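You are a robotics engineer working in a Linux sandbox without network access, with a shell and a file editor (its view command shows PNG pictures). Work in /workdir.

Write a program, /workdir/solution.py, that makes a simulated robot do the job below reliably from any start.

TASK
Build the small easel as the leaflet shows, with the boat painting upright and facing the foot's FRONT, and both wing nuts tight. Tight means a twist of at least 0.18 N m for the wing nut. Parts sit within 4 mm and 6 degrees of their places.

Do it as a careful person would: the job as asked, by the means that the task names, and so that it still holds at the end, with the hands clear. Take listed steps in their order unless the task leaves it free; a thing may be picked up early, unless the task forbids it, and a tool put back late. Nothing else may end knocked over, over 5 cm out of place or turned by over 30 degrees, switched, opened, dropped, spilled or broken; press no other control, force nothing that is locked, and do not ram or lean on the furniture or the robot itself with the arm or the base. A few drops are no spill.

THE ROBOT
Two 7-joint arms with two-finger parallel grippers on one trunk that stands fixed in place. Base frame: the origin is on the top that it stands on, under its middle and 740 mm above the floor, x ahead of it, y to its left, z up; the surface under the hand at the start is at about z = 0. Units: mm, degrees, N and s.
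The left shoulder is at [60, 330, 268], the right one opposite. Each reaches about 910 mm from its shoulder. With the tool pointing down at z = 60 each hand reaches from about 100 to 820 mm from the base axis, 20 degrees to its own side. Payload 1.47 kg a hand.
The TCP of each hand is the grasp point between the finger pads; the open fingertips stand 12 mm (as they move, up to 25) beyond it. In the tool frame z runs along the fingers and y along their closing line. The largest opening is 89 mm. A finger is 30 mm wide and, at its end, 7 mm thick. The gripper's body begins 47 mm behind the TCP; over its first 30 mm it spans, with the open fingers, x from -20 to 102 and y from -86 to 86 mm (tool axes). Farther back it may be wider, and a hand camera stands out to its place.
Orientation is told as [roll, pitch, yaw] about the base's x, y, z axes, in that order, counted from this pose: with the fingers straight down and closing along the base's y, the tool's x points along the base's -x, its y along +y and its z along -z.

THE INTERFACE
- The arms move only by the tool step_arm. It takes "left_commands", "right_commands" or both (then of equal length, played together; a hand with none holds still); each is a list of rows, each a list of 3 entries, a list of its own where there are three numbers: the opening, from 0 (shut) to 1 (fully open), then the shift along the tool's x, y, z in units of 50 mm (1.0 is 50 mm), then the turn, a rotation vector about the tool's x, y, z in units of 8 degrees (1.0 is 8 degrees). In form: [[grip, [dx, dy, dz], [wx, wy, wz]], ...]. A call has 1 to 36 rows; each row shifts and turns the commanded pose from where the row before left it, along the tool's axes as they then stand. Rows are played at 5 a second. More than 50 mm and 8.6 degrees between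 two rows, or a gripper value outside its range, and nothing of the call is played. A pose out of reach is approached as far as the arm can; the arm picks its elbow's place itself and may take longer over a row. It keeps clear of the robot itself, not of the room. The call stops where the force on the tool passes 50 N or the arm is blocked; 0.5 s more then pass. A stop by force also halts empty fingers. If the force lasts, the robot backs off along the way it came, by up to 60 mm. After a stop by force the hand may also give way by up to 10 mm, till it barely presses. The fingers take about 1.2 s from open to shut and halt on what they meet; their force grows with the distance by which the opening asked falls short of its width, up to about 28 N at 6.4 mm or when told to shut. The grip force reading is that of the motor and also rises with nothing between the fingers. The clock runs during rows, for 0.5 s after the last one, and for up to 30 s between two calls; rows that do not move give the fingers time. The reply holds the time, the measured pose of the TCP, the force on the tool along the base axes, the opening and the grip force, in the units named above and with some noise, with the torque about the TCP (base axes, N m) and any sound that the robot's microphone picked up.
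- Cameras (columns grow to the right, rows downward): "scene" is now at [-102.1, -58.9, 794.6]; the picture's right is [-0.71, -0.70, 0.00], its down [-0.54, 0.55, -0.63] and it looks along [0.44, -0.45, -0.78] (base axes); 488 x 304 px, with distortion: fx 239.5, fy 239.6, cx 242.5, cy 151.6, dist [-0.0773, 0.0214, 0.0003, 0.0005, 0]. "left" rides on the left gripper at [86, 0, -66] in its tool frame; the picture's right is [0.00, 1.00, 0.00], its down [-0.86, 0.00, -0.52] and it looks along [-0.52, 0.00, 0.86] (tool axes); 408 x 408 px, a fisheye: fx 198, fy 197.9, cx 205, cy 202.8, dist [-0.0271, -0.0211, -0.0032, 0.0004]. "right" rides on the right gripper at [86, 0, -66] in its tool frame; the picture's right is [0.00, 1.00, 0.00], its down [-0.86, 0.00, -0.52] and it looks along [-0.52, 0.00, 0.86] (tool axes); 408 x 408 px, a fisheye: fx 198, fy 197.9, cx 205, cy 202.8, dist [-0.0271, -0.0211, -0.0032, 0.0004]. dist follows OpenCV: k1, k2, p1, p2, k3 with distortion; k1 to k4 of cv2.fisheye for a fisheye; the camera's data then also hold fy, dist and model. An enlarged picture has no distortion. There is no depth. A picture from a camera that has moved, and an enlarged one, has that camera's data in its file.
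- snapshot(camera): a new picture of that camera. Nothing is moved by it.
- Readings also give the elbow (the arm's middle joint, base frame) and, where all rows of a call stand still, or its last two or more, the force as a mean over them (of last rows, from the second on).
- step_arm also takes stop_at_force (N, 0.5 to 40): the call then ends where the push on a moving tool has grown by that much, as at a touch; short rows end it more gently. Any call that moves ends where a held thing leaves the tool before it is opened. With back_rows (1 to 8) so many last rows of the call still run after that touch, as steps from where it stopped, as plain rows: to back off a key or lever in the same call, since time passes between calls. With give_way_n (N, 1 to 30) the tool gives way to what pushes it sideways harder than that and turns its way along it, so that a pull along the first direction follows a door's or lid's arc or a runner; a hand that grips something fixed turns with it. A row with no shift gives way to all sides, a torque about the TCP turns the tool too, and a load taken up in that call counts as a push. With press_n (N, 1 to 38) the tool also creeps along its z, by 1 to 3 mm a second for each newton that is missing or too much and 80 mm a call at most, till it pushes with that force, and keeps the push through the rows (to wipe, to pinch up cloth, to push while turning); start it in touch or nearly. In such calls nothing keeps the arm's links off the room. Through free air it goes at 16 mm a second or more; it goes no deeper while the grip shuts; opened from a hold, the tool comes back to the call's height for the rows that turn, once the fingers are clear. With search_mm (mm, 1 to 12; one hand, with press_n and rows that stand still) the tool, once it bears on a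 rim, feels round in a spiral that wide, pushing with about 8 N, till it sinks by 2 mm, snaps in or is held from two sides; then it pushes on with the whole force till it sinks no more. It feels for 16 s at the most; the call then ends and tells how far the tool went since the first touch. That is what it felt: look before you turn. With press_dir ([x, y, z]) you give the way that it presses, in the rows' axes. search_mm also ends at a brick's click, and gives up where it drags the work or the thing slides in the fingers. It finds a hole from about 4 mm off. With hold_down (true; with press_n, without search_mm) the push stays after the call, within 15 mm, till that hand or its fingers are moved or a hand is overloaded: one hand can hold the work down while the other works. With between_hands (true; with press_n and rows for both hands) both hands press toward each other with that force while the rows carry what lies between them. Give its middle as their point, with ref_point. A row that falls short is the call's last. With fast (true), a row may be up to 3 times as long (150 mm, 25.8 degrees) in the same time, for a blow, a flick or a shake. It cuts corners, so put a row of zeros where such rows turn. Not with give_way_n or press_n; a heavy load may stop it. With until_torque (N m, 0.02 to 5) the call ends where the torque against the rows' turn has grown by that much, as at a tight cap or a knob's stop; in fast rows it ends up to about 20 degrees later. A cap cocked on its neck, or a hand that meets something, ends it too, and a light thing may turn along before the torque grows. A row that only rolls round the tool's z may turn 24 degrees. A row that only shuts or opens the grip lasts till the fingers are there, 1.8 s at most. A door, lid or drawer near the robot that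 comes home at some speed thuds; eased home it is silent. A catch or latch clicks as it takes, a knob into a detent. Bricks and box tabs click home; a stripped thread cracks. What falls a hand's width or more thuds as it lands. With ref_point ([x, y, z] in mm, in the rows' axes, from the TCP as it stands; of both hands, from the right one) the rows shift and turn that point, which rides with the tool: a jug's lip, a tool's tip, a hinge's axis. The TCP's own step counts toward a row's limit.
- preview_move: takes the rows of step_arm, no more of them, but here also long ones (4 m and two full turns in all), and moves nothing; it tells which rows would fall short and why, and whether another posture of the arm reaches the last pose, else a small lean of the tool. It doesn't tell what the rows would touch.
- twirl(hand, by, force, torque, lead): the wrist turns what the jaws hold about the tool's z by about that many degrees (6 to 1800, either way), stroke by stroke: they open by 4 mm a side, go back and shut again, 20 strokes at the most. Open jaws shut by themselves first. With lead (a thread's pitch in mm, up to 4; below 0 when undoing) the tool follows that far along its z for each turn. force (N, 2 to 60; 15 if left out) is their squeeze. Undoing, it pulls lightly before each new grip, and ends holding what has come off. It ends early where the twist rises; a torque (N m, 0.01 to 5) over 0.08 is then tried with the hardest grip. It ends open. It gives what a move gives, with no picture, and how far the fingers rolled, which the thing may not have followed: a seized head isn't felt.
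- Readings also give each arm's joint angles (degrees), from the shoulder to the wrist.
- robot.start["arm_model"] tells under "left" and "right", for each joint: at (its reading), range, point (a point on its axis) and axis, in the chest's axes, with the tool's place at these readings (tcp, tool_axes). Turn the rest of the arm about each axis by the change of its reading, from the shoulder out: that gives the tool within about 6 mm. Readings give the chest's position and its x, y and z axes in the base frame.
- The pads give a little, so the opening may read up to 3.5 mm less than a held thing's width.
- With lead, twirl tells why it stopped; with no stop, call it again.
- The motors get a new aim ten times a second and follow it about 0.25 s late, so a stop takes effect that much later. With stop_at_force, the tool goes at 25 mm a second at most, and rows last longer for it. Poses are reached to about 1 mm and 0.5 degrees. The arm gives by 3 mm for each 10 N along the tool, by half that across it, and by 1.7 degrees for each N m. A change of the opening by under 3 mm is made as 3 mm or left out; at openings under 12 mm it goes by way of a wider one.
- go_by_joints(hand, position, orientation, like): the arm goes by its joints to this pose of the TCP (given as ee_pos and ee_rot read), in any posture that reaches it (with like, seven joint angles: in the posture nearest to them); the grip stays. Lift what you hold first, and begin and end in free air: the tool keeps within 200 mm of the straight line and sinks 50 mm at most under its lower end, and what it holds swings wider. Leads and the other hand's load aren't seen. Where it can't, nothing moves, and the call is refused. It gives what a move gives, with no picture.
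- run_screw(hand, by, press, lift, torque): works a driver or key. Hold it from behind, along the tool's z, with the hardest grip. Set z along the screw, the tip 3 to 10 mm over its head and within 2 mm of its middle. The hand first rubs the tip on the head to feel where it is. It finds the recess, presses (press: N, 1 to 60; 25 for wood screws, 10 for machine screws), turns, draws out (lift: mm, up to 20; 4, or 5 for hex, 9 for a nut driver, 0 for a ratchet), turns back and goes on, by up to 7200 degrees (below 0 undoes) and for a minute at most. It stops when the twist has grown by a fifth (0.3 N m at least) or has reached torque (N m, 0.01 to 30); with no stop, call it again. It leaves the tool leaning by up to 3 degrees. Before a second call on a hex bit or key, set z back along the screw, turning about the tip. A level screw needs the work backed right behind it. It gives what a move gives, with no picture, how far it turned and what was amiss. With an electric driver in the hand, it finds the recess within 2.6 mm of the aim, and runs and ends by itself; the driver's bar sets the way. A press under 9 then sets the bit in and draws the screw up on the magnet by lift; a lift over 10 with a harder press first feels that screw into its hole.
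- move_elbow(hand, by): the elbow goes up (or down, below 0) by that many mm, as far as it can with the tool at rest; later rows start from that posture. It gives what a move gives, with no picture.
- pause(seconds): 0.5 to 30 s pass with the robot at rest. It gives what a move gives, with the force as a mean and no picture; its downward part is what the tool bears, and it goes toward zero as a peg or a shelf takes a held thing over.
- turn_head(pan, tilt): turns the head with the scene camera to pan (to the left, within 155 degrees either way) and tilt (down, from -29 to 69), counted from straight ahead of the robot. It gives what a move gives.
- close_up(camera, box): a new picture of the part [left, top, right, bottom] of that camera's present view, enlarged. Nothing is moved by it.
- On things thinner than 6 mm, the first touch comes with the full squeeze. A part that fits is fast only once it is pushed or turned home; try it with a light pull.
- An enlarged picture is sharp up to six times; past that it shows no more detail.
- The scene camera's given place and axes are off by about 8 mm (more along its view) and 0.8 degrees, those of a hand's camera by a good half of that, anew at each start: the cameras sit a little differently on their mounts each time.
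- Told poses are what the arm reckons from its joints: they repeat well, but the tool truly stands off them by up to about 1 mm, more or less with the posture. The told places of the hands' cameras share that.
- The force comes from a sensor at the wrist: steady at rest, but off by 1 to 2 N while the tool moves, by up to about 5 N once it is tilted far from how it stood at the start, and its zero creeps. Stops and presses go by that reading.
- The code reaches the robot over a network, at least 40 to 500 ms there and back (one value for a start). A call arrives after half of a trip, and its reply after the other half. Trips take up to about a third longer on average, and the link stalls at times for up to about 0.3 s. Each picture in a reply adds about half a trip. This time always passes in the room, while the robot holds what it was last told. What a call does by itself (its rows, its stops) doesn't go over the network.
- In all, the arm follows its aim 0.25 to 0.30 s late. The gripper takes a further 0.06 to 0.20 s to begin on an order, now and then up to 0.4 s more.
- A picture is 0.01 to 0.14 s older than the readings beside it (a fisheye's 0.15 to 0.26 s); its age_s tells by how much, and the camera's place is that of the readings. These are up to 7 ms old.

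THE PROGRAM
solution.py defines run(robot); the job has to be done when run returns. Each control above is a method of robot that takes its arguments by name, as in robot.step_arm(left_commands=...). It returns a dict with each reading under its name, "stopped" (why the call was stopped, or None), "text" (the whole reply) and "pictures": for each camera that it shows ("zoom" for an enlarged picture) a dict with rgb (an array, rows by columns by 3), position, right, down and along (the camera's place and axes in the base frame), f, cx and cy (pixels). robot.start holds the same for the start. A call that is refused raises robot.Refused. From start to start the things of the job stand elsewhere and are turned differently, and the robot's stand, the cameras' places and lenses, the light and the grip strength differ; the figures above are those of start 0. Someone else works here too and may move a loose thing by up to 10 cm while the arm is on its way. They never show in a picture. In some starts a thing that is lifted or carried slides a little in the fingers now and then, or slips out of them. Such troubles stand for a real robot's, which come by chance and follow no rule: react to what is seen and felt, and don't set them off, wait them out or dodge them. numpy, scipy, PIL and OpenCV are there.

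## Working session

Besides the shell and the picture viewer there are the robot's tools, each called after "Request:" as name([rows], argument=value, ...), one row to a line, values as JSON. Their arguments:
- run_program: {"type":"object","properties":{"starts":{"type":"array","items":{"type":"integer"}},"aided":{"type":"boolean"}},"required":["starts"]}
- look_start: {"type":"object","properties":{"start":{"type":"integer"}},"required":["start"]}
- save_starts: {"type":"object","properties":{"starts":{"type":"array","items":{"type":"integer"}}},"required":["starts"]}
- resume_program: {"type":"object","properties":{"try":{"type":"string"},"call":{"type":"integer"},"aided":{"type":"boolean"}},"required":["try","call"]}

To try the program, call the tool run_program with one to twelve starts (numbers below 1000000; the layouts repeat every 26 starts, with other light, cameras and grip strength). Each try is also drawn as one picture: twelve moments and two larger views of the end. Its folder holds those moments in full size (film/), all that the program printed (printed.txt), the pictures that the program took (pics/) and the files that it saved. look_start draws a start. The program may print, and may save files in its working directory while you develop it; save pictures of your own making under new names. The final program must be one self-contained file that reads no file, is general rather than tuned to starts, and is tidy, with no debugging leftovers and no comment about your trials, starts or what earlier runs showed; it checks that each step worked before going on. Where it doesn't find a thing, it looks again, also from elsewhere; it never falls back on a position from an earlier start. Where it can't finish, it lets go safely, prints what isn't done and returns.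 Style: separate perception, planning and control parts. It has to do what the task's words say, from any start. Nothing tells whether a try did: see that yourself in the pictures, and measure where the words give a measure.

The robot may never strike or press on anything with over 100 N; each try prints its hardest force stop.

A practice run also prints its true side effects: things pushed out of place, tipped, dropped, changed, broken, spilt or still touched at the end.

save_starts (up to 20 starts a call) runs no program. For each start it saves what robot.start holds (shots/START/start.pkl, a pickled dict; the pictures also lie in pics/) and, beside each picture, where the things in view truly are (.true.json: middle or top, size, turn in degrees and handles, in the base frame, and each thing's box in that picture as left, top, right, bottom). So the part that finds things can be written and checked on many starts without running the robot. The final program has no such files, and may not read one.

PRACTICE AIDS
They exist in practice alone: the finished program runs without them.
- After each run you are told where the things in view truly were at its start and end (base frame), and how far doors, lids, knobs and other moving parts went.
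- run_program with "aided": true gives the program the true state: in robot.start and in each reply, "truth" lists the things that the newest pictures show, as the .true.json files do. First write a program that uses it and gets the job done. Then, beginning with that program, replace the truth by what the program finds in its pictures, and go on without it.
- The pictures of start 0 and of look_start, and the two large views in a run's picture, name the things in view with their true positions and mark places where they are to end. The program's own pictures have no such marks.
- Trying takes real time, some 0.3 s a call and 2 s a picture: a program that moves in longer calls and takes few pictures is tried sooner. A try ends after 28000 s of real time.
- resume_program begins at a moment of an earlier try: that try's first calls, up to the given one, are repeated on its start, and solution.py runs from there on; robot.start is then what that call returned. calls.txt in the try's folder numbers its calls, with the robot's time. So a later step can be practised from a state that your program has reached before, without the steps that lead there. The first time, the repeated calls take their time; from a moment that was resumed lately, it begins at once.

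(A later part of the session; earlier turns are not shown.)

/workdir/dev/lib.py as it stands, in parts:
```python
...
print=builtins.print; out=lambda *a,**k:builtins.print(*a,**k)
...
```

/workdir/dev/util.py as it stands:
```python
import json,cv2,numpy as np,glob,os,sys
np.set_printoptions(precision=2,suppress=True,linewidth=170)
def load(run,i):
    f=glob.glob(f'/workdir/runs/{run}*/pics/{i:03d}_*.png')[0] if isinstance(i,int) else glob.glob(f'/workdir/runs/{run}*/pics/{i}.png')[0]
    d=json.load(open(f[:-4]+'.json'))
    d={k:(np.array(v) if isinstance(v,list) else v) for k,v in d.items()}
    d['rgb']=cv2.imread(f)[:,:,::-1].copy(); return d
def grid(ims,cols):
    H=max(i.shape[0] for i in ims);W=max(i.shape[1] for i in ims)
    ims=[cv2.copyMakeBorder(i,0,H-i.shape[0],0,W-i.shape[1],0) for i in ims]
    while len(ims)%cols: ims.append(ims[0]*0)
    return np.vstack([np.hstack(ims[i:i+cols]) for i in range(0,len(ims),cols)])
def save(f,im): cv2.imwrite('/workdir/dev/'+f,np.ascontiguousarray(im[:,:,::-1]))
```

```bash
cd /workdir/dev; cat src/j_job.py; cat lib.py ts.py tf.py tw.py rep.py build.py ed.py aid.py
```

```text
# ======================================================================================
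# The job: the leaflet's steps
# ======================================================================================

ATTEMPTS = 8
LAST_ROLL = 85
TIGHT = 0.3
ASIDE = {RAIL: (60, 40, 25), UPRIGHT: (40, 25), LEDGE: (85, 60, 40), PAINTING: (40, 25), CLAMP: (85, 60, 40),
         HEAD_RAIL: (75, 55, 35), NUT: (40, 25), CUP: (40, 25, 15)}
SOCKET_SHAPES = {UPRIGHT: make_upright().shape.drop_edges(lambda x, y, z: z < 160)}


class Builder(Scout):
    """Puts the easel together, part by part."""

    def __init__(self, robot):
        super().__init__(robot)
        self.tight = []

    def sockets(self, kind, place):
        """The built things that a part goes onto, each with the point of it that the part meets first."""
        if kind in (RAIL, UPRIGHT):
            points = along_x((-SPAN, SPAN), 55, 28) if kind is RAIL else [place[:3, 3] + 22 * Z]
            return [(self.scene.foot, np.array(points))]
        if kind in (PAINTING, CUP):
            ledge, = self.scene.built(LEDGE)
            points = along_x((-SPAN, SPAN), -3, 12) if kind is PAINTING else [(place[0, 3], -3, 12)]
            return [(ledge, np.array(points))]
        return [(upright, np.array([(0, 0, 222)])) for upright in self.scene.built(UPRIGHT)
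                if kind is not NUT or upright.place[0, 3] == place[0, 3]]

    def aim(self, place, target):
        """Look at the sockets from both sides, the part in hand, and tell the pose that the part is to take."""
        arm, kind = self.arm, self.held.kind
        sockets = self.sockets(kind, place)
        turned = pose(axes=(inverse(self.scene.foot.pose) @ target)[:3, :3])
        entry = kind.waiting(target) @ self.hold.tool
        obstacles = self.planner.obstacles([self.held])
        spots = [apply(host.pose, point) + box_corners(box(-20, 20, -20, 20, -20, 14)) for host, points in sockets for point in points]
        views = []
        for side in (1, -1):
            for offset, rise in itertools.product(ASIDE[kind], (10, -8)):
                aside = raised(entry, rise) @ shift(y=side * offset)
                way = line(arm.tool, aside)
                if (self.planner.tool_room(way, self.bulk, obstacles).min() > 3
                        and self.planner.can_follow(way, arm.posture, obstacles) is not None):
                    self.glide(aside)
                    views += self.pictures(*spots, wide=False)
                    break
        self.glide(entry)
        views = views or self.pictures(*spots, wide=False)
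        for host, points in sockets:
            pivot = pose(apply(host.pose, points).mean(0))
            shape = SOCKET_SHAPES.get(host.kind, host.kind.shape)
            fit = fit_shape(shape, host.pose, views, [2.5, 2.5, 1, 0.3, 0.3, 0.8], pivot, self.scene.around(host, self.held))
            note('socket', host, fit, views, pivot, shape)  # DEV
            if fit.support < 0.4:
                raise Setback(f'the {host.kind.name} is not where it was')
            host.pose = fit.pose
        seen = np.vstack([apply(host.pose, points) for host, points in sockets])
        meant = np.vstack([apply(np.eye(4) if host.place is None else host.place, points) for host, points in sockets])
        if len(seen) == 2:
            yaw = bearing(seen[1] - seen[0]) - bearing(meant[1] - meant[0])
        else:
            yaw = bearing((sockets[0][0] if kind is not NUT else self.scene.foot).pose[:3, 0])
        frame = pose(seen.mean(0)) @ turn(Z, yaw) @ pose(-meant.mean(0))
        return frame @ place @ turned

    def prepare(self):
        """Move whatever lies awkwardly for the steps to come."""
        for _ in range(8):
            transfer = self.planner.preparation()
            if transfer is None:
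                break
            with self.wary_of(transfer):
                self.move(transfer)

    @contextlib.contextmanager
    def wary_of(self, transfer):
        """If the transfer fails, make the planner a little shy of its grasp."""
        ends = [T @ transfer.grasp.tool for T in (transfer.thing.pose, transfer.target)]
        try:
            yield
        except Setback:
            self.planner.shunned += [(tool, 0.45) for tool in ends]
            raise

    def build_in(self, kind):
        if not self.scene.loose(kind):
            raise Setback(f'no loose {kind.name} is in sight')
        transfer = self.planner.next_fitting(kind)
        if transfer is None or transfer.cost > Planner.AWKWARD:
            self.prepare()
            transfer = self.planner.next_fitting(kind)
        if transfer is None:
            raise Setback(f'the arm has no way to fit the {kind.name}')
        thing, place = transfer.thing, nearest_place(self.scene, kind, transfer.target)
        note('plan', kind.name, transfer.grasp.cost, transfer.cost, transfer.opening, transfer.hover.round(), transfer.entry.round())  # DEV
        with self.wary_of(transfer):
            self.take(transfer)
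            self.travel(transfer.entry)
            target = self.aim(place, transfer.target)
            self.measure_hold()
            idle_torque = self.arm.torque[2]
            self.lower(target)
        if kind is NUT:
            centre = apply(self.arm.aim, inverse(self.hold.tool)[:3, 3] * [1, 0, 1])
            target = pose((*centre[:2], target[2, 3])) @ turn(Z, bearing(thing.pose[:3, 0]))
        thing.pose, thing.place, thing.doubt = target, place, 0.5
        self.held = None
        if kind is NUT:
            self.fasten(thing, idle_torque)
        self.release(42 if kind is NUT else 8)
        self.confirm(thing)

    def lower(self, target):
        """Lower the held part onto its seat; where it lands on a rim instead, feel round in a spiral."""
        arm, kind = self.arm, self.held.kind
        across = unit(arm.tool[:3, 1] * [1, 1, 0])
        height = kind.travel + 4
        self.way_out = [raised(target, kind.travel + 22) @ self.hold.tool, kind.waiting(target) @ self.hold.tool]
        self.glide(self.way_out[0])
        for k in range(12):
            ahead, aside = np.sqrt(k) * np.array([np.cos(2.4 * k), np.sin(2.4 * k)]) * kind.play
            tried = pose(ahead * np.cross(across, Z) + aside * across) @ target @ turn(Z, 0.3 * ((k + 1) % 3 - 1))
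            seat = tried @ self.hold.tool
            arm.hold_at(raised(seat, height))
            stopped = arm.glide(raised(seat, -4), step=5, stop_at_force=6)
            arm.rest()
            self.check_hold()
            left = arm.tool[2, 3] - seat[2, 3]
            note('down', pose_twist(inverse(target) @ self.held.pose), arm.force, arm.torque, bool(stopped))  # DEV
            if left < min(4, kind.travel / 2):
                self.glide(raised(arm.aim, arm.tool[2, 3] - arm.aim[2, 3]))
                self.measure_hold()
                return
            self.glide(raised(arm.aim, 4))
            if kind is UPRIGHT and abs(left - kind.travel) < 5:
                # The touch tells how far down the tenon reaches, so that the picture can tell how it has swung.
                self.hold, left = replace(self.hold, tool=raised(self.hold.tool, left - kind.travel)), kind.travel
                self.measure_hold(SWINGS)
            else:
                self.measure_hold()
            height = left + 4
        raise Setback(f'the {kind.name} does not go down into its place')

    def fasten(self, nut, idle_torque):
        """Run the gripped nut down its stud, half a turn at a time, and tighten it."""
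        for _ in range(24):
            if self.arm.roll > LAST_ROLL - 10:
                self.grip_anew(nut)
            if self.turn_on(nut) and self.tighten(nut, idle_torque):
                self.tight.append(nut)
                return
        raise Setback('a wing nut does not come tight')

    def screw(self, nut, angle):
        """Reckon where a nut is after it was turned clockwise by the angle."""
        lowest = (self.scene.foot.pose @ nut.place)[2, 3] - THREAD
        nut.pose = raised(nut.pose @ turn(Z, -angle), max(-PITCH * angle / 360, lowest - nut.pose[2, 3]))

    def turn_on(self, nut):
        """Turn the gripped nut as far as the wrist goes; tells whether it came to bear before that."""
        arm = self.arm
        axis, roll = pose(nut.pose[:3, 3]), arm.roll
        angles = np.linspace(0, LAST_ROLL - roll, int((LAST_ROLL - roll) / 8) + 2)[1:]
        stopped = arm.follow([axis @ turn(Z, -angle) @ inverse(axis) @ arm.aim for angle in angles], press_n=3, until_torque=0.07)
        self.screw(nut, arm.roll - roll)
        note('stroke', arm.tool[2, 3] - (nut.pose @ NUT.grasps[0].tool)[2, 3], arm.force, arm.torque, arm.roll, bool(stopped))  # DEV
        return bool(stopped)

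    def grip_anew(self, nut):
        """Let go of the nut, turn back by half a turn and grip its wings again, a little higher if the hub was caught."""
        arm = self.arm
        arm.jaws(46)
        upright = pose(nut.pose[:3, 3] + (NUT.grasps[0].tool[2, 3] + 0.8) * Z, TOOL_DOWN)
        tool = upright @ turn(Z, bearing(-X) - bearing(arm.aim[:3, 0]))
        arm.aim = raised(arm.aim, arm.tool[2, 3] - arm.aim[2, 3])
        if arm.follow([tool @ turn(Z, -angle) for angle in range(0, 181, 20)]):
            raise Setback('the fingers met something beside the wing nut')
        for _ in range(3):
            arm.jaws(0)
            if abs(arm.opening - NUT.grasps[0].width) < 2.5:
                return
            note('hub', arm.opening)  # DEV
            arm.jaws(46)
            nut.pose = raised(nut.pose, 2)
            self.glide(raised(arm.aim, 2))
        raise Setback('the wings of the nut are not between the fingers')

    def tighten(self, nut, idle_torque):
        """Turn the nut on in small steps, pressing down so that the easel stays put; tells whether it came tight."""
        arm = self.arm
        arm.aim, roll, twist = arm.tool, arm.roll, 0
        arm.play([arm.row()] * 6, press_n=10)
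        while twist < TIGHT and arm.roll < roll + 60 and not arm.follow([arm.aim @ turn(Z, 2.5)]):
            arm.rest()
            twist = arm.torque[2] - idle_torque
            note('tighten', arm.force, arm.torque, arm.roll, arm.opening)  # DEV
        self.screw(nut, arm.roll - roll)
        arm.aim = raised(arm.aim, arm.tool[2, 3] - arm.aim[2, 3] - 0.3 * arm.force[2])
        self.glide(raised(arm.aim, 3))
        return twist >= TIGHT

    def refasten(self, nut):
        """Take hold again of a nut that was left slack on its stud, and fasten it."""
        transfer = self.planner.regripping(nut)
        if transfer is None:
            raise Setback('the arm has no way to a slack wing nut')
        self.reach_round(transfer)
        idle_torque = self.arm.torque[2]
        self.arm.jaws(0)
        nut.pose, nut.doubt = pose((*self.arm.aim[:2, 3], nut.pose[2, 3])) @ turn(Z, bearing(self.arm.aim[:3, 0])), 0.5
        self.fasten(nut, idle_torque)
        self.release(42)

    def confirm(self, part):
        """See that a part which was just let go has stayed in its place; if in doubt, look from all round."""
        placed = part.pose
        seen = self.sight(part, self.arm.tool[:3, 3])
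        (distance, angle), part.pose = apart(placed, part.pose), placed
        note('confirm', seen, distance, angle)  # DEV
        if not seen or distance > 3:
            self.inspect_easel()

    def inspect_easel(self):
        """Look at the easel from all round, and count as built just those parts that are seen in their places."""
        scene, foot = self.scene, self.scene.foot
        due = [Thing(kind, foot.pose @ place, 0.5, place) for kind in scene.steps_left()[:1] if kind in scene.missing()
               for place in scene.free_places(kind)]
        built = scene.with_riders(foot)
        self.arm.jaws(WIDEST)
        sides = bearing(foot.pose[:3, 1]) + np.array([45, 135, 225, 315])
        views = self.look_round(np.vstack([part.corners for part in built + due]), 380, sides)
        keep('inspect', views)  # DEV
        fit = measure(foot, views, scene, 4)
        if fit.support < 0.5:
            raise Setback('the easel is not where it was')
        scene.move(foot, FOOT.level(fit.pose))
        astray = []
        for part in [part for part in built if part is not foot] + due:
            seen = seen_in_place(part, views, scene, 0.65 if part in due else 0.35)
            if seen is not None:
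                part.pose = seen
                scene += [part] * (part in due)
            elif part in built:
                scene.remove(part)
                astray.append(part.kind.name)
        self.tight = [nut for nut in self.tight if nut.pose[2, 3] < (foot.pose @ nut.place)[2, 3] - THREAD / 2]
        if astray:
            raise Setback('out of place: ' + ', '.join(astray))

    def slack_nuts(self):
        return [nut for nut in self.scene.built(NUT) if nut not in self.tight]

    def work(self):
        """Do what is left of the job, from whatever state a setback has left."""
        self.free_hands()
        self.survey()
        if len(self.scene.with_riders(self.scene.foot)) > 1 or self.scene.missing():
            self.inspect_easel()
        for nut in self.slack_nuts():
            self.refasten(nut)
        self.prepare()
        for kind in self.scene.steps_left():
            self.build_in(kind)
        self.inspect_easel()
        if self.undone():
            raise Setback('the last look shows work left to do')

    def undone(self):
        return ([f'the {kind.name} is not fitted' for kind in self.scene.steps_left()]
                + ['a wing nut is not tight' for _ in self.slack_nuts()])


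def run(robot):
    robot = Spy(robot)  # DEV
    builder = Builder(robot)
    _B[0] = builder  # DEV
    for _ in range(ATTEMPTS):
        try:
            builder.work()
            break
        except (Setback, robot.Refused) as trouble:
            print(f'Setback: {trouble}.')
            note('SETBACK', trouble, builder.arm.readings['stopped'], builder.arm.tool[:3, 3], builder.arm.opening)  # DEV
    else:
        with contextlib.suppress(Setback, robot.Refused):
            builder.free_hands()
    undone = builder.undone()
    print('Not done: ' + '; '.join(undone) + '.' if undone else 'The easel is built, and both wing nuts are tight.')
import glob as _g
for _f in sorted(_g.glob('/workdir/dev/src/*.py')): exec(compile(open(_f).read(),_f,'exec'))
exec(open('/workdir/dev/aid.py').read())
print=builtins.print; out=lambda *a,**k:builtins.print(*a,**k)
from util import *
import pickle,time
from layouts import truth
def dump(run,n):
    d=pickle.load(open(_g.glob(f'/workdir/runs/{run}*/n{n:03d}_*.pkl')[0],'rb')); d['kind']=KINDS[d['kind']]
    d['views']=[View(p,m,[(hand_shape(round(d['opening'])),T)]) for p,m,T in d['views']]; return d
def start(s): return pickle.load(open(f'/workdir/shots/{s}/start.pkl','rb'))
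def worst(pl,tools,bulk,without):
    b=bulk.at(tools); out=[]
    for t in pl.scene:
        if t in without: continue
< truncated lines 309-338 >
...ue,c,1,cv2.LINE_AA)
    cv2.putText(im,title,(5,20),0,.6,(0,0,0)); return im
def ck(run,call=1e9):
    f=open(_g.glob(f'/workdir/runs/{run}*/ck.pkl')[0],'rb'); best=None
    while f.peek(1):
        c,d=pickle.load(f)
        if c<=call: best=d
    scene=Scene(Thing(KINDS[k],T,dd,None if p is None else KINDS[k].places[p]) for k,T,dd,p in best['things'])
    return scene,planner(scene),best
def surveys(): return sorted(_g.glob('/workdir/runs/04[12]_*/survey.pkl'),key=lambda f:int(f.split('start')[1].split('/')[0])%26)
def survey(f,calibrated=False):
    d=pickle.load(open(f,'rb')); m=d['mount'] if calibrated else None
    V=lambda l:[View(p,m,[(hand_shape(89),T)]) for p,T in l]
    d['start']=int(f.split('start')[1].split('/')[0])
    d['inner']=V(d['inner'][-4:]); d['outer']=V(d['outer']); d['close']=[(KINDS[k],T,V(l)) for k,T,l in d['close']]
    d['things']=[Thing(KINDS[k],T) for k,T in d['things']]
    return d
def kept(run,call=None):
    fs=sorted(_g.glob(f'/workdir/runs/{run}*/k*_inspect.pkl')); f=fs[-1] if call is None else [f for f in fs if int(os.path.basename(f)[1:5])<=call][-1]
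    d=pickle.load(open(f,'rb')); scene,pl,c=ck(run,d['call'])
    return scene,[View(p,m,[(hand_shape(round(d['opening'])),T)]) for p,m,T in d['views']]
# offline first survey, replayed from the pictures of earlier tries
from lib import *
from multiprocessing import Pool
import io,contextlib,re,glob as _g
class R: pass
def stored(run):
    fs=sorted(_g.glob(f'/workdir/runs/{run}/pics/*.png'),key=lambda f:int(os.path.basename(f).split('_')[0]))
    names=[os.path.basename(f)[:-4] for f in fs if not os.path.basename(f).startswith('000')]
    groups=[]
    for n in names:
        if n.endswith('zoom'):
            if len(groups[-1])==2: break
            groups[-1].append(n)
        else: groups.append([n])
    out=[]
    for g in groups:
        ps=[load(run,n) for n in g]; told=pose(ps[0]['position'],np.c_[ps[0]['right'],ps[0]['down'],ps[0]['along']])
        out.append([View(p,None,[(hand_shape(89),told@inverse(CAMERA))]) for p in ps])
    return out
class Fake(Scout):
    def __init__(s,run):
        r=R(); s.layout=int(run.split('start')[1])%26; r.start=start(s.layout); Scout.__init__(s,r); s.arm.jaws=lambda o:None; s.arm.glide=lambda *a,**k:None
        s.groups=stored(run); s.n=0; s.true_mount=ck(run)[2]['mount']
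    def visit(s,target,distance,slants,**k):
        def miss(v): C=v.camera; return np.linalg.norm(C[:3,3]+C[:3,2]*(C[2,3]-target[2])/-C[2,2]-target)
        best=min(s.groups,key=lambda g:miss(g[0])+200*((len(g)==2)!=(distance==460)))
        s.cur=best if miss(best[0])<(55 if distance==460 else 100) else None
        if distance==460:
            s.n+=1
            if s.cur is None: print('false look',target.round())
        elif distance!=500: print('visit',distance)
        return s.cur is not None
    def pictures(s,*a,**k): return list(s.cur)
    def calibrate(s): s.arm.mount=s.true_mount; s.calibrated=True
def job(run):
    b=Fake(run); t0=time.time(); o=io.StringIO(); true=things_of(truth(b.layout))
    with contextlib.redirect_stdout(o):
        try: b.survey()
        except Setback as e: print(e)
    out=f"{run} n{b.n} missing {[k.name for k in b.scene.missing()]} "
    for t in b.scene:
        k=t.kind; M=pose(k.shape.middle)
        if k is LEAFLET: continue
        e=min((apart(t.pose@M,u.pose@tw@M) for u in true if u.kind is k for tw in k.twins),key=sum)
        if e[0]>4 or (e[1]>3 and k not in(CUP,NUT)) : out+=' %s %.1f/%.1f'%(k.name[:5],*e)
    return out+' %ds '%(time.time()-t0)+o.getvalue().replace('\n',';')
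if __name__=='__main__':
    cv2.setNumThreads(1)
    runs=[os.path.basename(d) for a in sys.argv[1:] for d in sorted(_g.glob(f'/workdir/runs/{a}*'))]
    with Pool(2) as p:
        for o in p.imap(job,runs): print(o,flush=True)
from lib import *
def fallen(f):
    d=pickle.load(open(f,'rb')); run=f.split('/')[-2]; scene,pl,c=ck(run,d['call'])
    views=[View(p,m,[(hand_shape(round(d['opening'])),T)]) for p,m,T in d['views']]
    return scene,views,[Guess(KINDS[g[0]],*g[1:]) for g in d['more']],d['truth']
if __name__=='__main__':
    rows=[]
    for a in sys.argv[1:]:
        run,call=a.split(':'); scene,views,rivals,tr=fallen(f'/workdir/runs/{run}/k{int(call):04d}_fallen.pkl')
        print(a,[(g.kind.name,g.x,g.y,round(g.yaw),round(float(g.score),2)) for g in rivals],[(t['centre'],t['yaw'],t['tilt']) for t in tr or [] if NAMES.get(t['name']) is rivals[0].kind])
        t0=time.time(); th=recognise_fallen(rivals,views[1:],scene); print('->',th and th.middle,round(time.time()-t0,1))
        th=th or rivals[0].thing()
        ims=[draw(v,[(th.kind.shape,th.pose)],1,scene.around()) for v in views[1:5]]; rows+=ims+[ims[0]*0]*(4-len(ims))
    save('m.png',grid(rows,4))
from lib import *
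import re,collections,glob as _g
from multiprocessing import Pool
def job(run):
    out=[]; n=0; after=False
    for l in open(f'/workdir/runs/{run}/log.txt'):
        if re.match(r'\[\d+\] (plan|move)',l): n=0; after=False
        if re.match(r'\[\d+\] down',l): after=True
        m=re.match(r'\[(\d+)\] sight#(\d+) ([a-z ]+) sup ([\d.]+)',l)
        if not m: continue
        tag='conf' if after else 's%d'%min(n,2); n+=1
        d=dump(run,int(m.group(2))); scene,_,_=ck(run,int(m.group(1))); k=d['kind']
        th=min(scene.of_kind(k),key=lambda t:apart(t.pose,d['guess'])[0]); th.pose=d['guess']
        f=measure(th,d['views'],scene,2+1.5*th.doubt); row=[k.name,tag,run+'#'+m.group(2),float(m.group(4)),f.support,f.weakest,apart(f.pose,d['fit'])[0]]
        if k in WOODEN and tag in('s0','s1'):
            ax=np.eye(3)[np.ptp(k.shape.corners,axis=0).argmax()]; w=[]
            for s in(-45,-22,22,45):
                th.pose=d['guess']@pose(ax*s); g=measure(th,d['views'],scene,3.5); w.append((g.support,g.weakest))
            row.append(w)
        out.append(row)
    return out
cv2.setNumThreads(1)
runs=[os.path.basename(d) for a in sys.argv[1:] for d in sorted(_g.glob(f'/workdir/runs/{a}*'))]
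with Pool(2) as p: rows=sum(p.map(job,runs),[])
pickle.dump(rows,open('/tmp/tw.pkl','wb'))
S=collections.defaultdict(list)
for r in rows: S[r[0],r[1]].append(r)
for k in sorted(S):
    v=S[k]; W=np.array([w for r in v if len(r)>7 for w in r[7]])
    print(k,len(v),'sup',np.sort([r[4] for r in v])[:4],'weak',np.sort([r[5] for r in v])[:5],'dpose %.2f'%max(r[6] for r in v),'| wrong: weak',np.sort(W[W[:,0]>.5][:,1])[::-1][:5] if len(W) else '',(W[:,0]>.65).sum() if len(W) else '',len(W))
import sys,glob,re
# rep.py RUN [pattern]: the telling lines of each try's log
pat=sys.argv[2] if len(sys.argv)>2 else 'SETBACK|doubtful|recognise|REFUSED|resync|touch|Not done|The easel'
for d in sorted(glob.glob(f'/workdir/runs/{sys.argv[1]}*'),key=lambda d:int(d.split('start')[1])):
    try: L=open(d+'/log.txt').read().splitlines()
    except FileNotFoundError: continue
    s=int(d.split('start')[1]); print('==',d.split('/')[-1],'layout',s%26)
    for l in L:
        if re.search(pat,l): print('  ',l[:170])
import sys,glob,re
# build.py [extra files...]: dev build;  build.py final: without DEV lines
final=sys.argv[1:]==['final']
s=''.join(open(f).read() for f in sorted(glob.glob('/workdir/dev/src/*.py')))
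if final: s=''.join(l for l in s.splitlines(True) if not l.rstrip().endswith('# DEV'))
else:
    s+=open('/workdir/dev/aid.py').read()
    if '@' in sys.argv:
        import pickle,base64
        i=sys.argv.index('@'); run,call=sys.argv[i+1],int(sys.argv[i+2]); del sys.argv[i:]
        f=open(glob.glob(f'/workdir/runs/{run}*/ck.pkl')[0],'rb'); best=None
        while f.peek(1):
            c,d=pickle.load(f)
            if c<=call: best=(c,d)
        print('checkpoint',best[0]); s+='RESUME=%r\n'%base64.b64encode(pickle.dumps((call,best[1]))).decode()
    for f in sys.argv[1:]: s+='\n'+open('/workdir/dev/'+f).read()
open('/workdir/solution.py','w').write(s); compile(s,'s','exec'); print(len(s.splitlines()),'lines')
def sub(f,a,b,n=1):
    f='/workdir/dev/'+f; s=open(f).read(); assert a in s,(f,a); open(f,'w').write(s.replace(a,b,n))
def cut(f,a,b,new):
    f='/workdir/dev/'+f; s=open(f).read(); i=s.index(a); j=s.index(b,i) if b else len(s); open(f,'w').write(s[:i]+new+s[j:])
A,B,C,D,E,F,G,H,I,J='src/a_geometry.py src/b_shapes.py src/c_catalogue.py src/d_vision.py src/e_search.py src/f_kinematics.py src/g_planning.py src/h_control.py src/i_worker.py src/j_job.py'.split()

NAMES={'canvas clamp':CLAMP,'canvas holder':HOLDER,'dipper cup':CUP,'easel foot':FOOT,'easel ledge':LEDGE,'easel upright':UPRIGHT,'head rail':HEAD_RAIL,'leaflet':LEAFLET,'notched back rail':RAIL,'small boat painting':PAINTING,'wing nut':NUT}
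def things_of(tr):
    out=[]
    for t in tr:
        k=NAMES.get(t['name'])
        if k is None: continue
        x,y,z=t['centre']
        if k is LEAFLET: out.append(Thing(k,shift(x,y)@turn(Z,t['yaw']),5)); continue
        T=k.resting(x,y,t['yaw']+90*(k is UPRIGHT),1 if (k is NUT and t['tilt']>45) else 0)
        if k is PAINTING: T=raised(T,8)
        out.append(Thing(k,T,1.5))
    return out
np.set_printoptions(precision=2,suppress=True,linewidth=170)
_n=[0]
import builtins
def out(*a,**k):
    k.pop('flush',None)
    with open('log.txt','a') as f: builtins.print(*a,file=f,**k)
def print(*a,**k):
    out(*a,**k)
    if str(a[0] if a else '').startswith(('Setback','Not done','The easel')): builtins.print(f'[{_calls[0]}]',*a,**k)
def draw(view,items,k=1.5,others=()):
    im=cv2.resize(view.rgb,None,fx=k,fy=k,interpolation=cv2.INTER_CUBIC)
    for sh,T in items:
        sc=EdgeScan(view,sh,T,T,2,others)
        if sc.count:
            for p,o in zip(sc.pixels,sc.outline): cv2.circle(im,tuple(np.round((p*k+(k-1)/2)*8).astype(int)),7,(0,255,0) if o else (0,128,255),-1,cv2.LINE_AA,3)
    return im
KINDS=[FOOT,RAIL,UPRIGHT,LEDGE,PAINTING,CLAMP,HEAD_RAIL,NUT,CUP,HOLDER,LEAFLET]
DUMP=True; RESUME=None; _B=[None]; _calls=[0]
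class Spy:
    def __init__(s,r): s._r=r; s.start=r.start; s.Refused=r.Refused
    def __getattr__(s,k):
        f=getattr(s._r,k)
        def g(**a):
            try: return f(**a)
            finally: _calls[0]+=1
        return g
def checkpoint():
    import pickle
    b=_B[0]
    if b is None: return
    d=dict(things=[(KINDS.index(t.kind),t.pose,t.doubt,None if t.place is None else [i for i,P in enumerate(t.kind.places) if P is t.place][0]) for t in b.scene],
      mount=b.arm.mount,grip=b.arm.grip,held=None if b.held is None else b.scene.index(b.held),hold=None if b.hold is None else vars(b.hold),
      extra={k:v for k,v in vars(b).items() if isinstance(v,(np.ndarray,float,int))},table=b.planner.ground,lens={k:v for k,v in b.arm.lens.picture.items() if k!='rgb'})
    with open('ck.pkl','ab') as f: pickle.dump((_calls[0],d),f)
def restore(robot,d):
    robot.start['pictures']={'right':dict(d['lens'],rgb=np.zeros((408,408,3),np.uint8)),'left':dict(d['lens'],rgb=np.zeros((408,408,3),np.uint8))}
    b=Builder(robot); _B[0]=b
    b.scene+=[Thing(KINDS[k],T,dd,None if p is None else KINDS[k].places[p]) for k,T,dd,p in d['things']]
    b.arm.mount,b.arm.grip=d['mount'],d['grip']; vars(b).update(d['extra'])
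    if d['table'] is not None: b.planner.ground=d['table']
    if d['held'] is not None: b.held,b.hold=b.scene[d['held']],Grasp(**d['hold'])
    return b
def note(tag,*a):
    checkpoint(); out(f'[{_calls[0]}]',end=' ')
    if len(a)>1 and isinstance(a[1],Fit):
        th,fit,views=a[:3]; P=a[3] if len(a)>3 else pose(th.middle); sh=a[4] if len(a)>4 else th.kind.shape
        _n[0]+=1
        out(f'{tag}#{_n[0]}',th.kind.name,'sup %.2f n %d'%(fit.support,fit.points),pose_twist(inverse(P)@fit.pose@inverse(th.pose)@P),flush=True)
        if tag in('hold','SLID') and DUMP:
            for t in _B[0].arm.readings.get('truth',[]):
                if NAMES.get(t['name']) is th.kind and np.linalg.norm(t['centre']-th.middle)<20: print('    truth-fit',(t['centre']-apply(fit.pose,th.kind.shape.middle))@P[:3,:3])
        if DUMP:
            import pickle; pickle.dump(dict(kind=KINDS.index(th.kind),guess=th.pose,fit=fit.pose,pivot=P,views=[(v.picture,v.mount,v.blockers[0][1] if v.blockers else None) for v in views],opening=_B[0].arm.opening),open(f'n{_n[0]:03d}_{tag}.pkl','wb'))
        ims=[draw(v,[(sh,fit.pose)]) for v in views[:4]]
        if ims: cv2.imwrite(f'n{_n[0]:03d}_{tag}.jpg',np.hstack(ims)[:,:,::-1])
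    else: out(tag,*[round(float(x),2) if isinstance(x,(float,np.floating)) else x for x in a],flush=True)
def aided_setup(robot):
    """both arms up, left parked, things from the truth"""
    robot=Spy(robot)
    if RESUME:
        import pickle,base64; _calls[0],d=pickle.loads(base64.b64decode(RESUME)); return restore(robot,d)
    b=_B[0]=Builder(robot); L=Arm(robot,'left'); tr={}
    def add(r):
        for t in r.get('truth',[]): tr[(t['name'],round(t['centre'][0]/10),round(t['centre'][1]/10))]=t
    add(robot.start)
    L.glide(raised(L.tool,50)); L.swing(PARKED)
    b.arm.readings=L.readings; b.arm.glide(raised(b.arm.tool,50))
    b.arm.swing(b.arm.chain.postures(pose((400,-250,380),TOOL_DOWN)@turn(Z,180))[0][0,0])
    add(robot.snapshot(camera='right')); add(robot.snapshot(camera='scene')); add(robot.snapshot(camera='left'))
    b.scene+=things_of(tr.values()); b.planner.extend_ground(); print(len(b.scene),'things')
    return b
def keep(tag,views,more=None):
    import pickle; checkpoint()
    pickle.dump(dict(more=more,truth=_B[0].arm.readings.get('truth'),call=_calls[0],views=[(v.picture,v.mount,v.blockers[0][1] if v.blockers else None) for v in views],opening=_B[0].arm.opening),open(f'k{_calls[0]:04d}_{tag}.pkl','wb'))

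DROP=[]; _rng=[None]
def drop_test(b,tr):
    """emulate a slip: DROP holds (kind name, farthest way, tilt)"""
    hit=[d for d in DROP if d[0]==tr.thing.kind.name]
    if not hit: return
    DROP.remove(hit[0]); _,far,tilt=hit[0]; arm=b.arm
    if _rng[0] is None: _rng[0]=np.random.default_rng(int(arm.lens.rgb.sum()))
    r=_rng[0]
    dep,postures,arr=b.planner.way(arm.posture,tr.entry,b.bulk,b.planner.obstacles([b.held]),True)
    q=[arm.chain.solve(dep,arm.posture)[0][0],*postures]
    tools=np.vstack([line(arm.aim,dep,3)]+[arm.chain.forward(np.linspace(a,c,60))[0] for a,c in zip(q,q[1:])])
    s=np.r_[0,np.cumsum([max(apart(a,c)[0],2.5*apart(a,c)[1]) for a,c in zip(tools,tools[1:])])]
    at=r.uniform(far/4,far); pick=lambda a,c:[tools[min(np.searchsorted(s,x),len(s)-1)] for x in np.arange(a,c,14)]
    if arm.follow(pick(0,at)): raise Setback('harness blocked')
    lean=turn(X,r.choice([-1,1])*tilt)
    if tilt: arm.glide(raised(arm.aim,20)@lean)
    note('DROP',tr.thing.kind.name,apply(arm.tool@inverse(b.hold.tool),tr.thing.kind.shape.middle).round())
    arm.grip=min(1,(arm.opening+14)/WIDEST)
    arm.follow([raised(T,20*bool(tilt))@lean for T in pick(at,at+55)]); arm.rest(); arm.jaws(0)
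    r=arm.robot.snapshot(camera='right')
    print('   truth',[(t['centre'],t['yaw'],t['tilt']) for t in r.get('truth',[]) if NAMES.get(t['name']) is tr.thing.kind])
    b.check_hold()
```

```bash
cd /workdir/dev; python - <<'E'
import pickle
rows=pickle.load(open('/tmp/tw.pkl','rb'))
W=('back rail','ledge','canvas clamp','upright','head rail','foot')
print(len(rows))
for r in rows:
    if r[0] in W and (r[5]<0.62 or r[4]<0.7 or r[6]>0.8): print(r[:3],['%.2f'%x for x in r[3:7]])
E
sed -n 1,60p lib.py | cut -c1-200 | sed -n 12,45p
```

```text
332
['back rail', 's0', '058_start149#5'] ['0.97', '0.96', '0.87', '0.82']
['upright', 'conf', '058_start149#22'] ['0.83', '0.83', '0.60', '0.00']
['back rail', 's0', '058_start150#1'] ['0.92', '0.91', '0.24', '0.13']
['back rail', 's1', '058_start150#2'] ['0.84', '0.90', '0.67', '3.01']
['ledge', 's0', '058_start150#24'] ['0.92', '0.92', '0.38', '0.02']
['ledge', 's1', '058_start150#25'] ['0.77', '0.77', '0.22', '0.00']
['ledge', 's2', '058_start150#26'] ['0.82', '0.66', '0.31', '1.40']
['ledge', 's0', '058_start150#27'] ['0.72', '0.72', '0.27', '0.02']
['back rail', 's0', '058_start151#5'] ['0.99', '1.00', '0.99', '0.87']
['back rail', 's0', '058_start152#5'] ['0.99', '1.00', '1.00', '0.87']
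['upright', 'conf', '058_start152#18'] ['0.83', '0.82', '0.32', '0.23']
['upright', 's1', '058_start152#20'] ['0.95', '0.95', '0.58', '0.00']
['upright', 'conf', '058_start153#13'] ['0.84', '0.84', '0.52', '0.00']
['canvas clamp', 's1', '058_start154#6'] ['0.59', '0.59', '0.36', '0.00']
['canvas clamp', 's2', '058_start154#8'] ['0.56', '0.56', '0.31', '0.01']
['back rail', 'conf', '058_start154#19'] ['0.96', '0.97', '0.93', '1.12']
['upright', 'conf', '058_start154#25'] ['0.84', '0.84', '0.56', '0.04']
['canvas clamp', 's0', '058_start154#45'] ['0.55', '0.55', '0.30', '0.00']
['canvas clamp', 's1', '058_start154#46'] ['0.56', '0.56', '0.34', '0.00']
['upright', 'conf', '058_start155#22'] ['0.85', '0.85', '0.52', '0.00']
['back rail', 's1', '056_start0#12'] ['0.98', '0.91', '0.25', '0.17']
['upright', 's0', '056_start0#27'] ['0.84', '0.94', '0.72', '0.84']
['ledge', 'conf', '056_start0#43'] ['0.73', '0.70', '0.64', '0.22']
['canvas clamp', 's0', '056_start0#52'] ['0.18', '0.16', '0.04', '0.00']
def worst(pl,tools,bulk,without):
    b=bulk.at(tools); out=[]
    for t in pl.scene:
        if t in without: continue
        g=b.gaps(t.kind.shape.boxes.at(t.pose,t.doubt)); out.append((round(g.min(),1),t.kind.name,int(g.argmin()%len(bulk.radii))))
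    for o,n in((pl.trunk,'trunk'),(TABLE,'table')): g=b.gaps(o); out.append((round(g.min(),1),n,int(g.argmin()%len(bulk.radii))))
    return [(float(a),b,c) for a,b,c in sorted(out)[:2]]
def planner(scene,s=0):
    ch=Chain(start(s),'right'); pl=Planner(ch,trunk_boxes(ch,Chain(start(s),'left')),scene); pl.extend_ground(); return pl
def setup(s):
    scene=Scene(things_of(truth(s)))
    for t in scene: t.doubt=5 if t.kind is LEAFLET else 1
    return scene,planner(scene,s)
def whypick(pl,th,grasps,n=8):
    ob=pl.obstacles([th]); k=0
    for g in sorted(grasps,key=lambda g:g.cost):
        tool=th.pose@g.tool
        if tool[2,2]>-.4: continue
        p=pl.picking(tool,ob,g.width); Q,ok=pl.chain.postures(tool)
        print('  pick %.1f'%g.cost,g.tool[:3,3].round(),'lean %.0f'%np.degrees(np.arcsin(tool[2,0])),p and round(p[2],1),worst(pl,line(raised(tool,55),tool),hand_boxes(g.width+6),[th]),Q[0,0].round(),
        k+=1
        if k>=n: break
def upto(s,n):
    scene,pl=setup(s); foot=scene.foot
    for kind in LEAFLET_STEPS[:n]:
        th=max(scene.loose(kind),key=lambda t:t.pose[2,2]); th.place=scene.free_places(kind)[0]; th.pose=foot.pose@th.place
    return scene,pl
def topview(scene,extra=(),k=.45,title=''):
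    im=np.full((int(950*k),int(1300*k),3),255,np.uint8); P=lambda p:np.c_[(330-p[:,1])*k,(900-p[:,0])*k].astype(np.int32)
    for r in(300,500,700): cv2.circle(im,tuple(P(np.array([[60,-330]]))[0].tolist()),int(r*k),(220,220,220))
    for t in scene:
        for s in t.kind.shape.solids: cv2.polylines(im,[cv2.convexHull(P(apply(t.pose,s)))],True,(0,0,0),1,cv2.LINE_AA)
    for b,c in extra:
        for F,h in zip(b.frames,b.halves): cv2.polylines(im,[cv2.convexHull(P(apply(F,box_corners(np.c_[-h,h]))))],True,c,1,cv2.LINE_AA)
```

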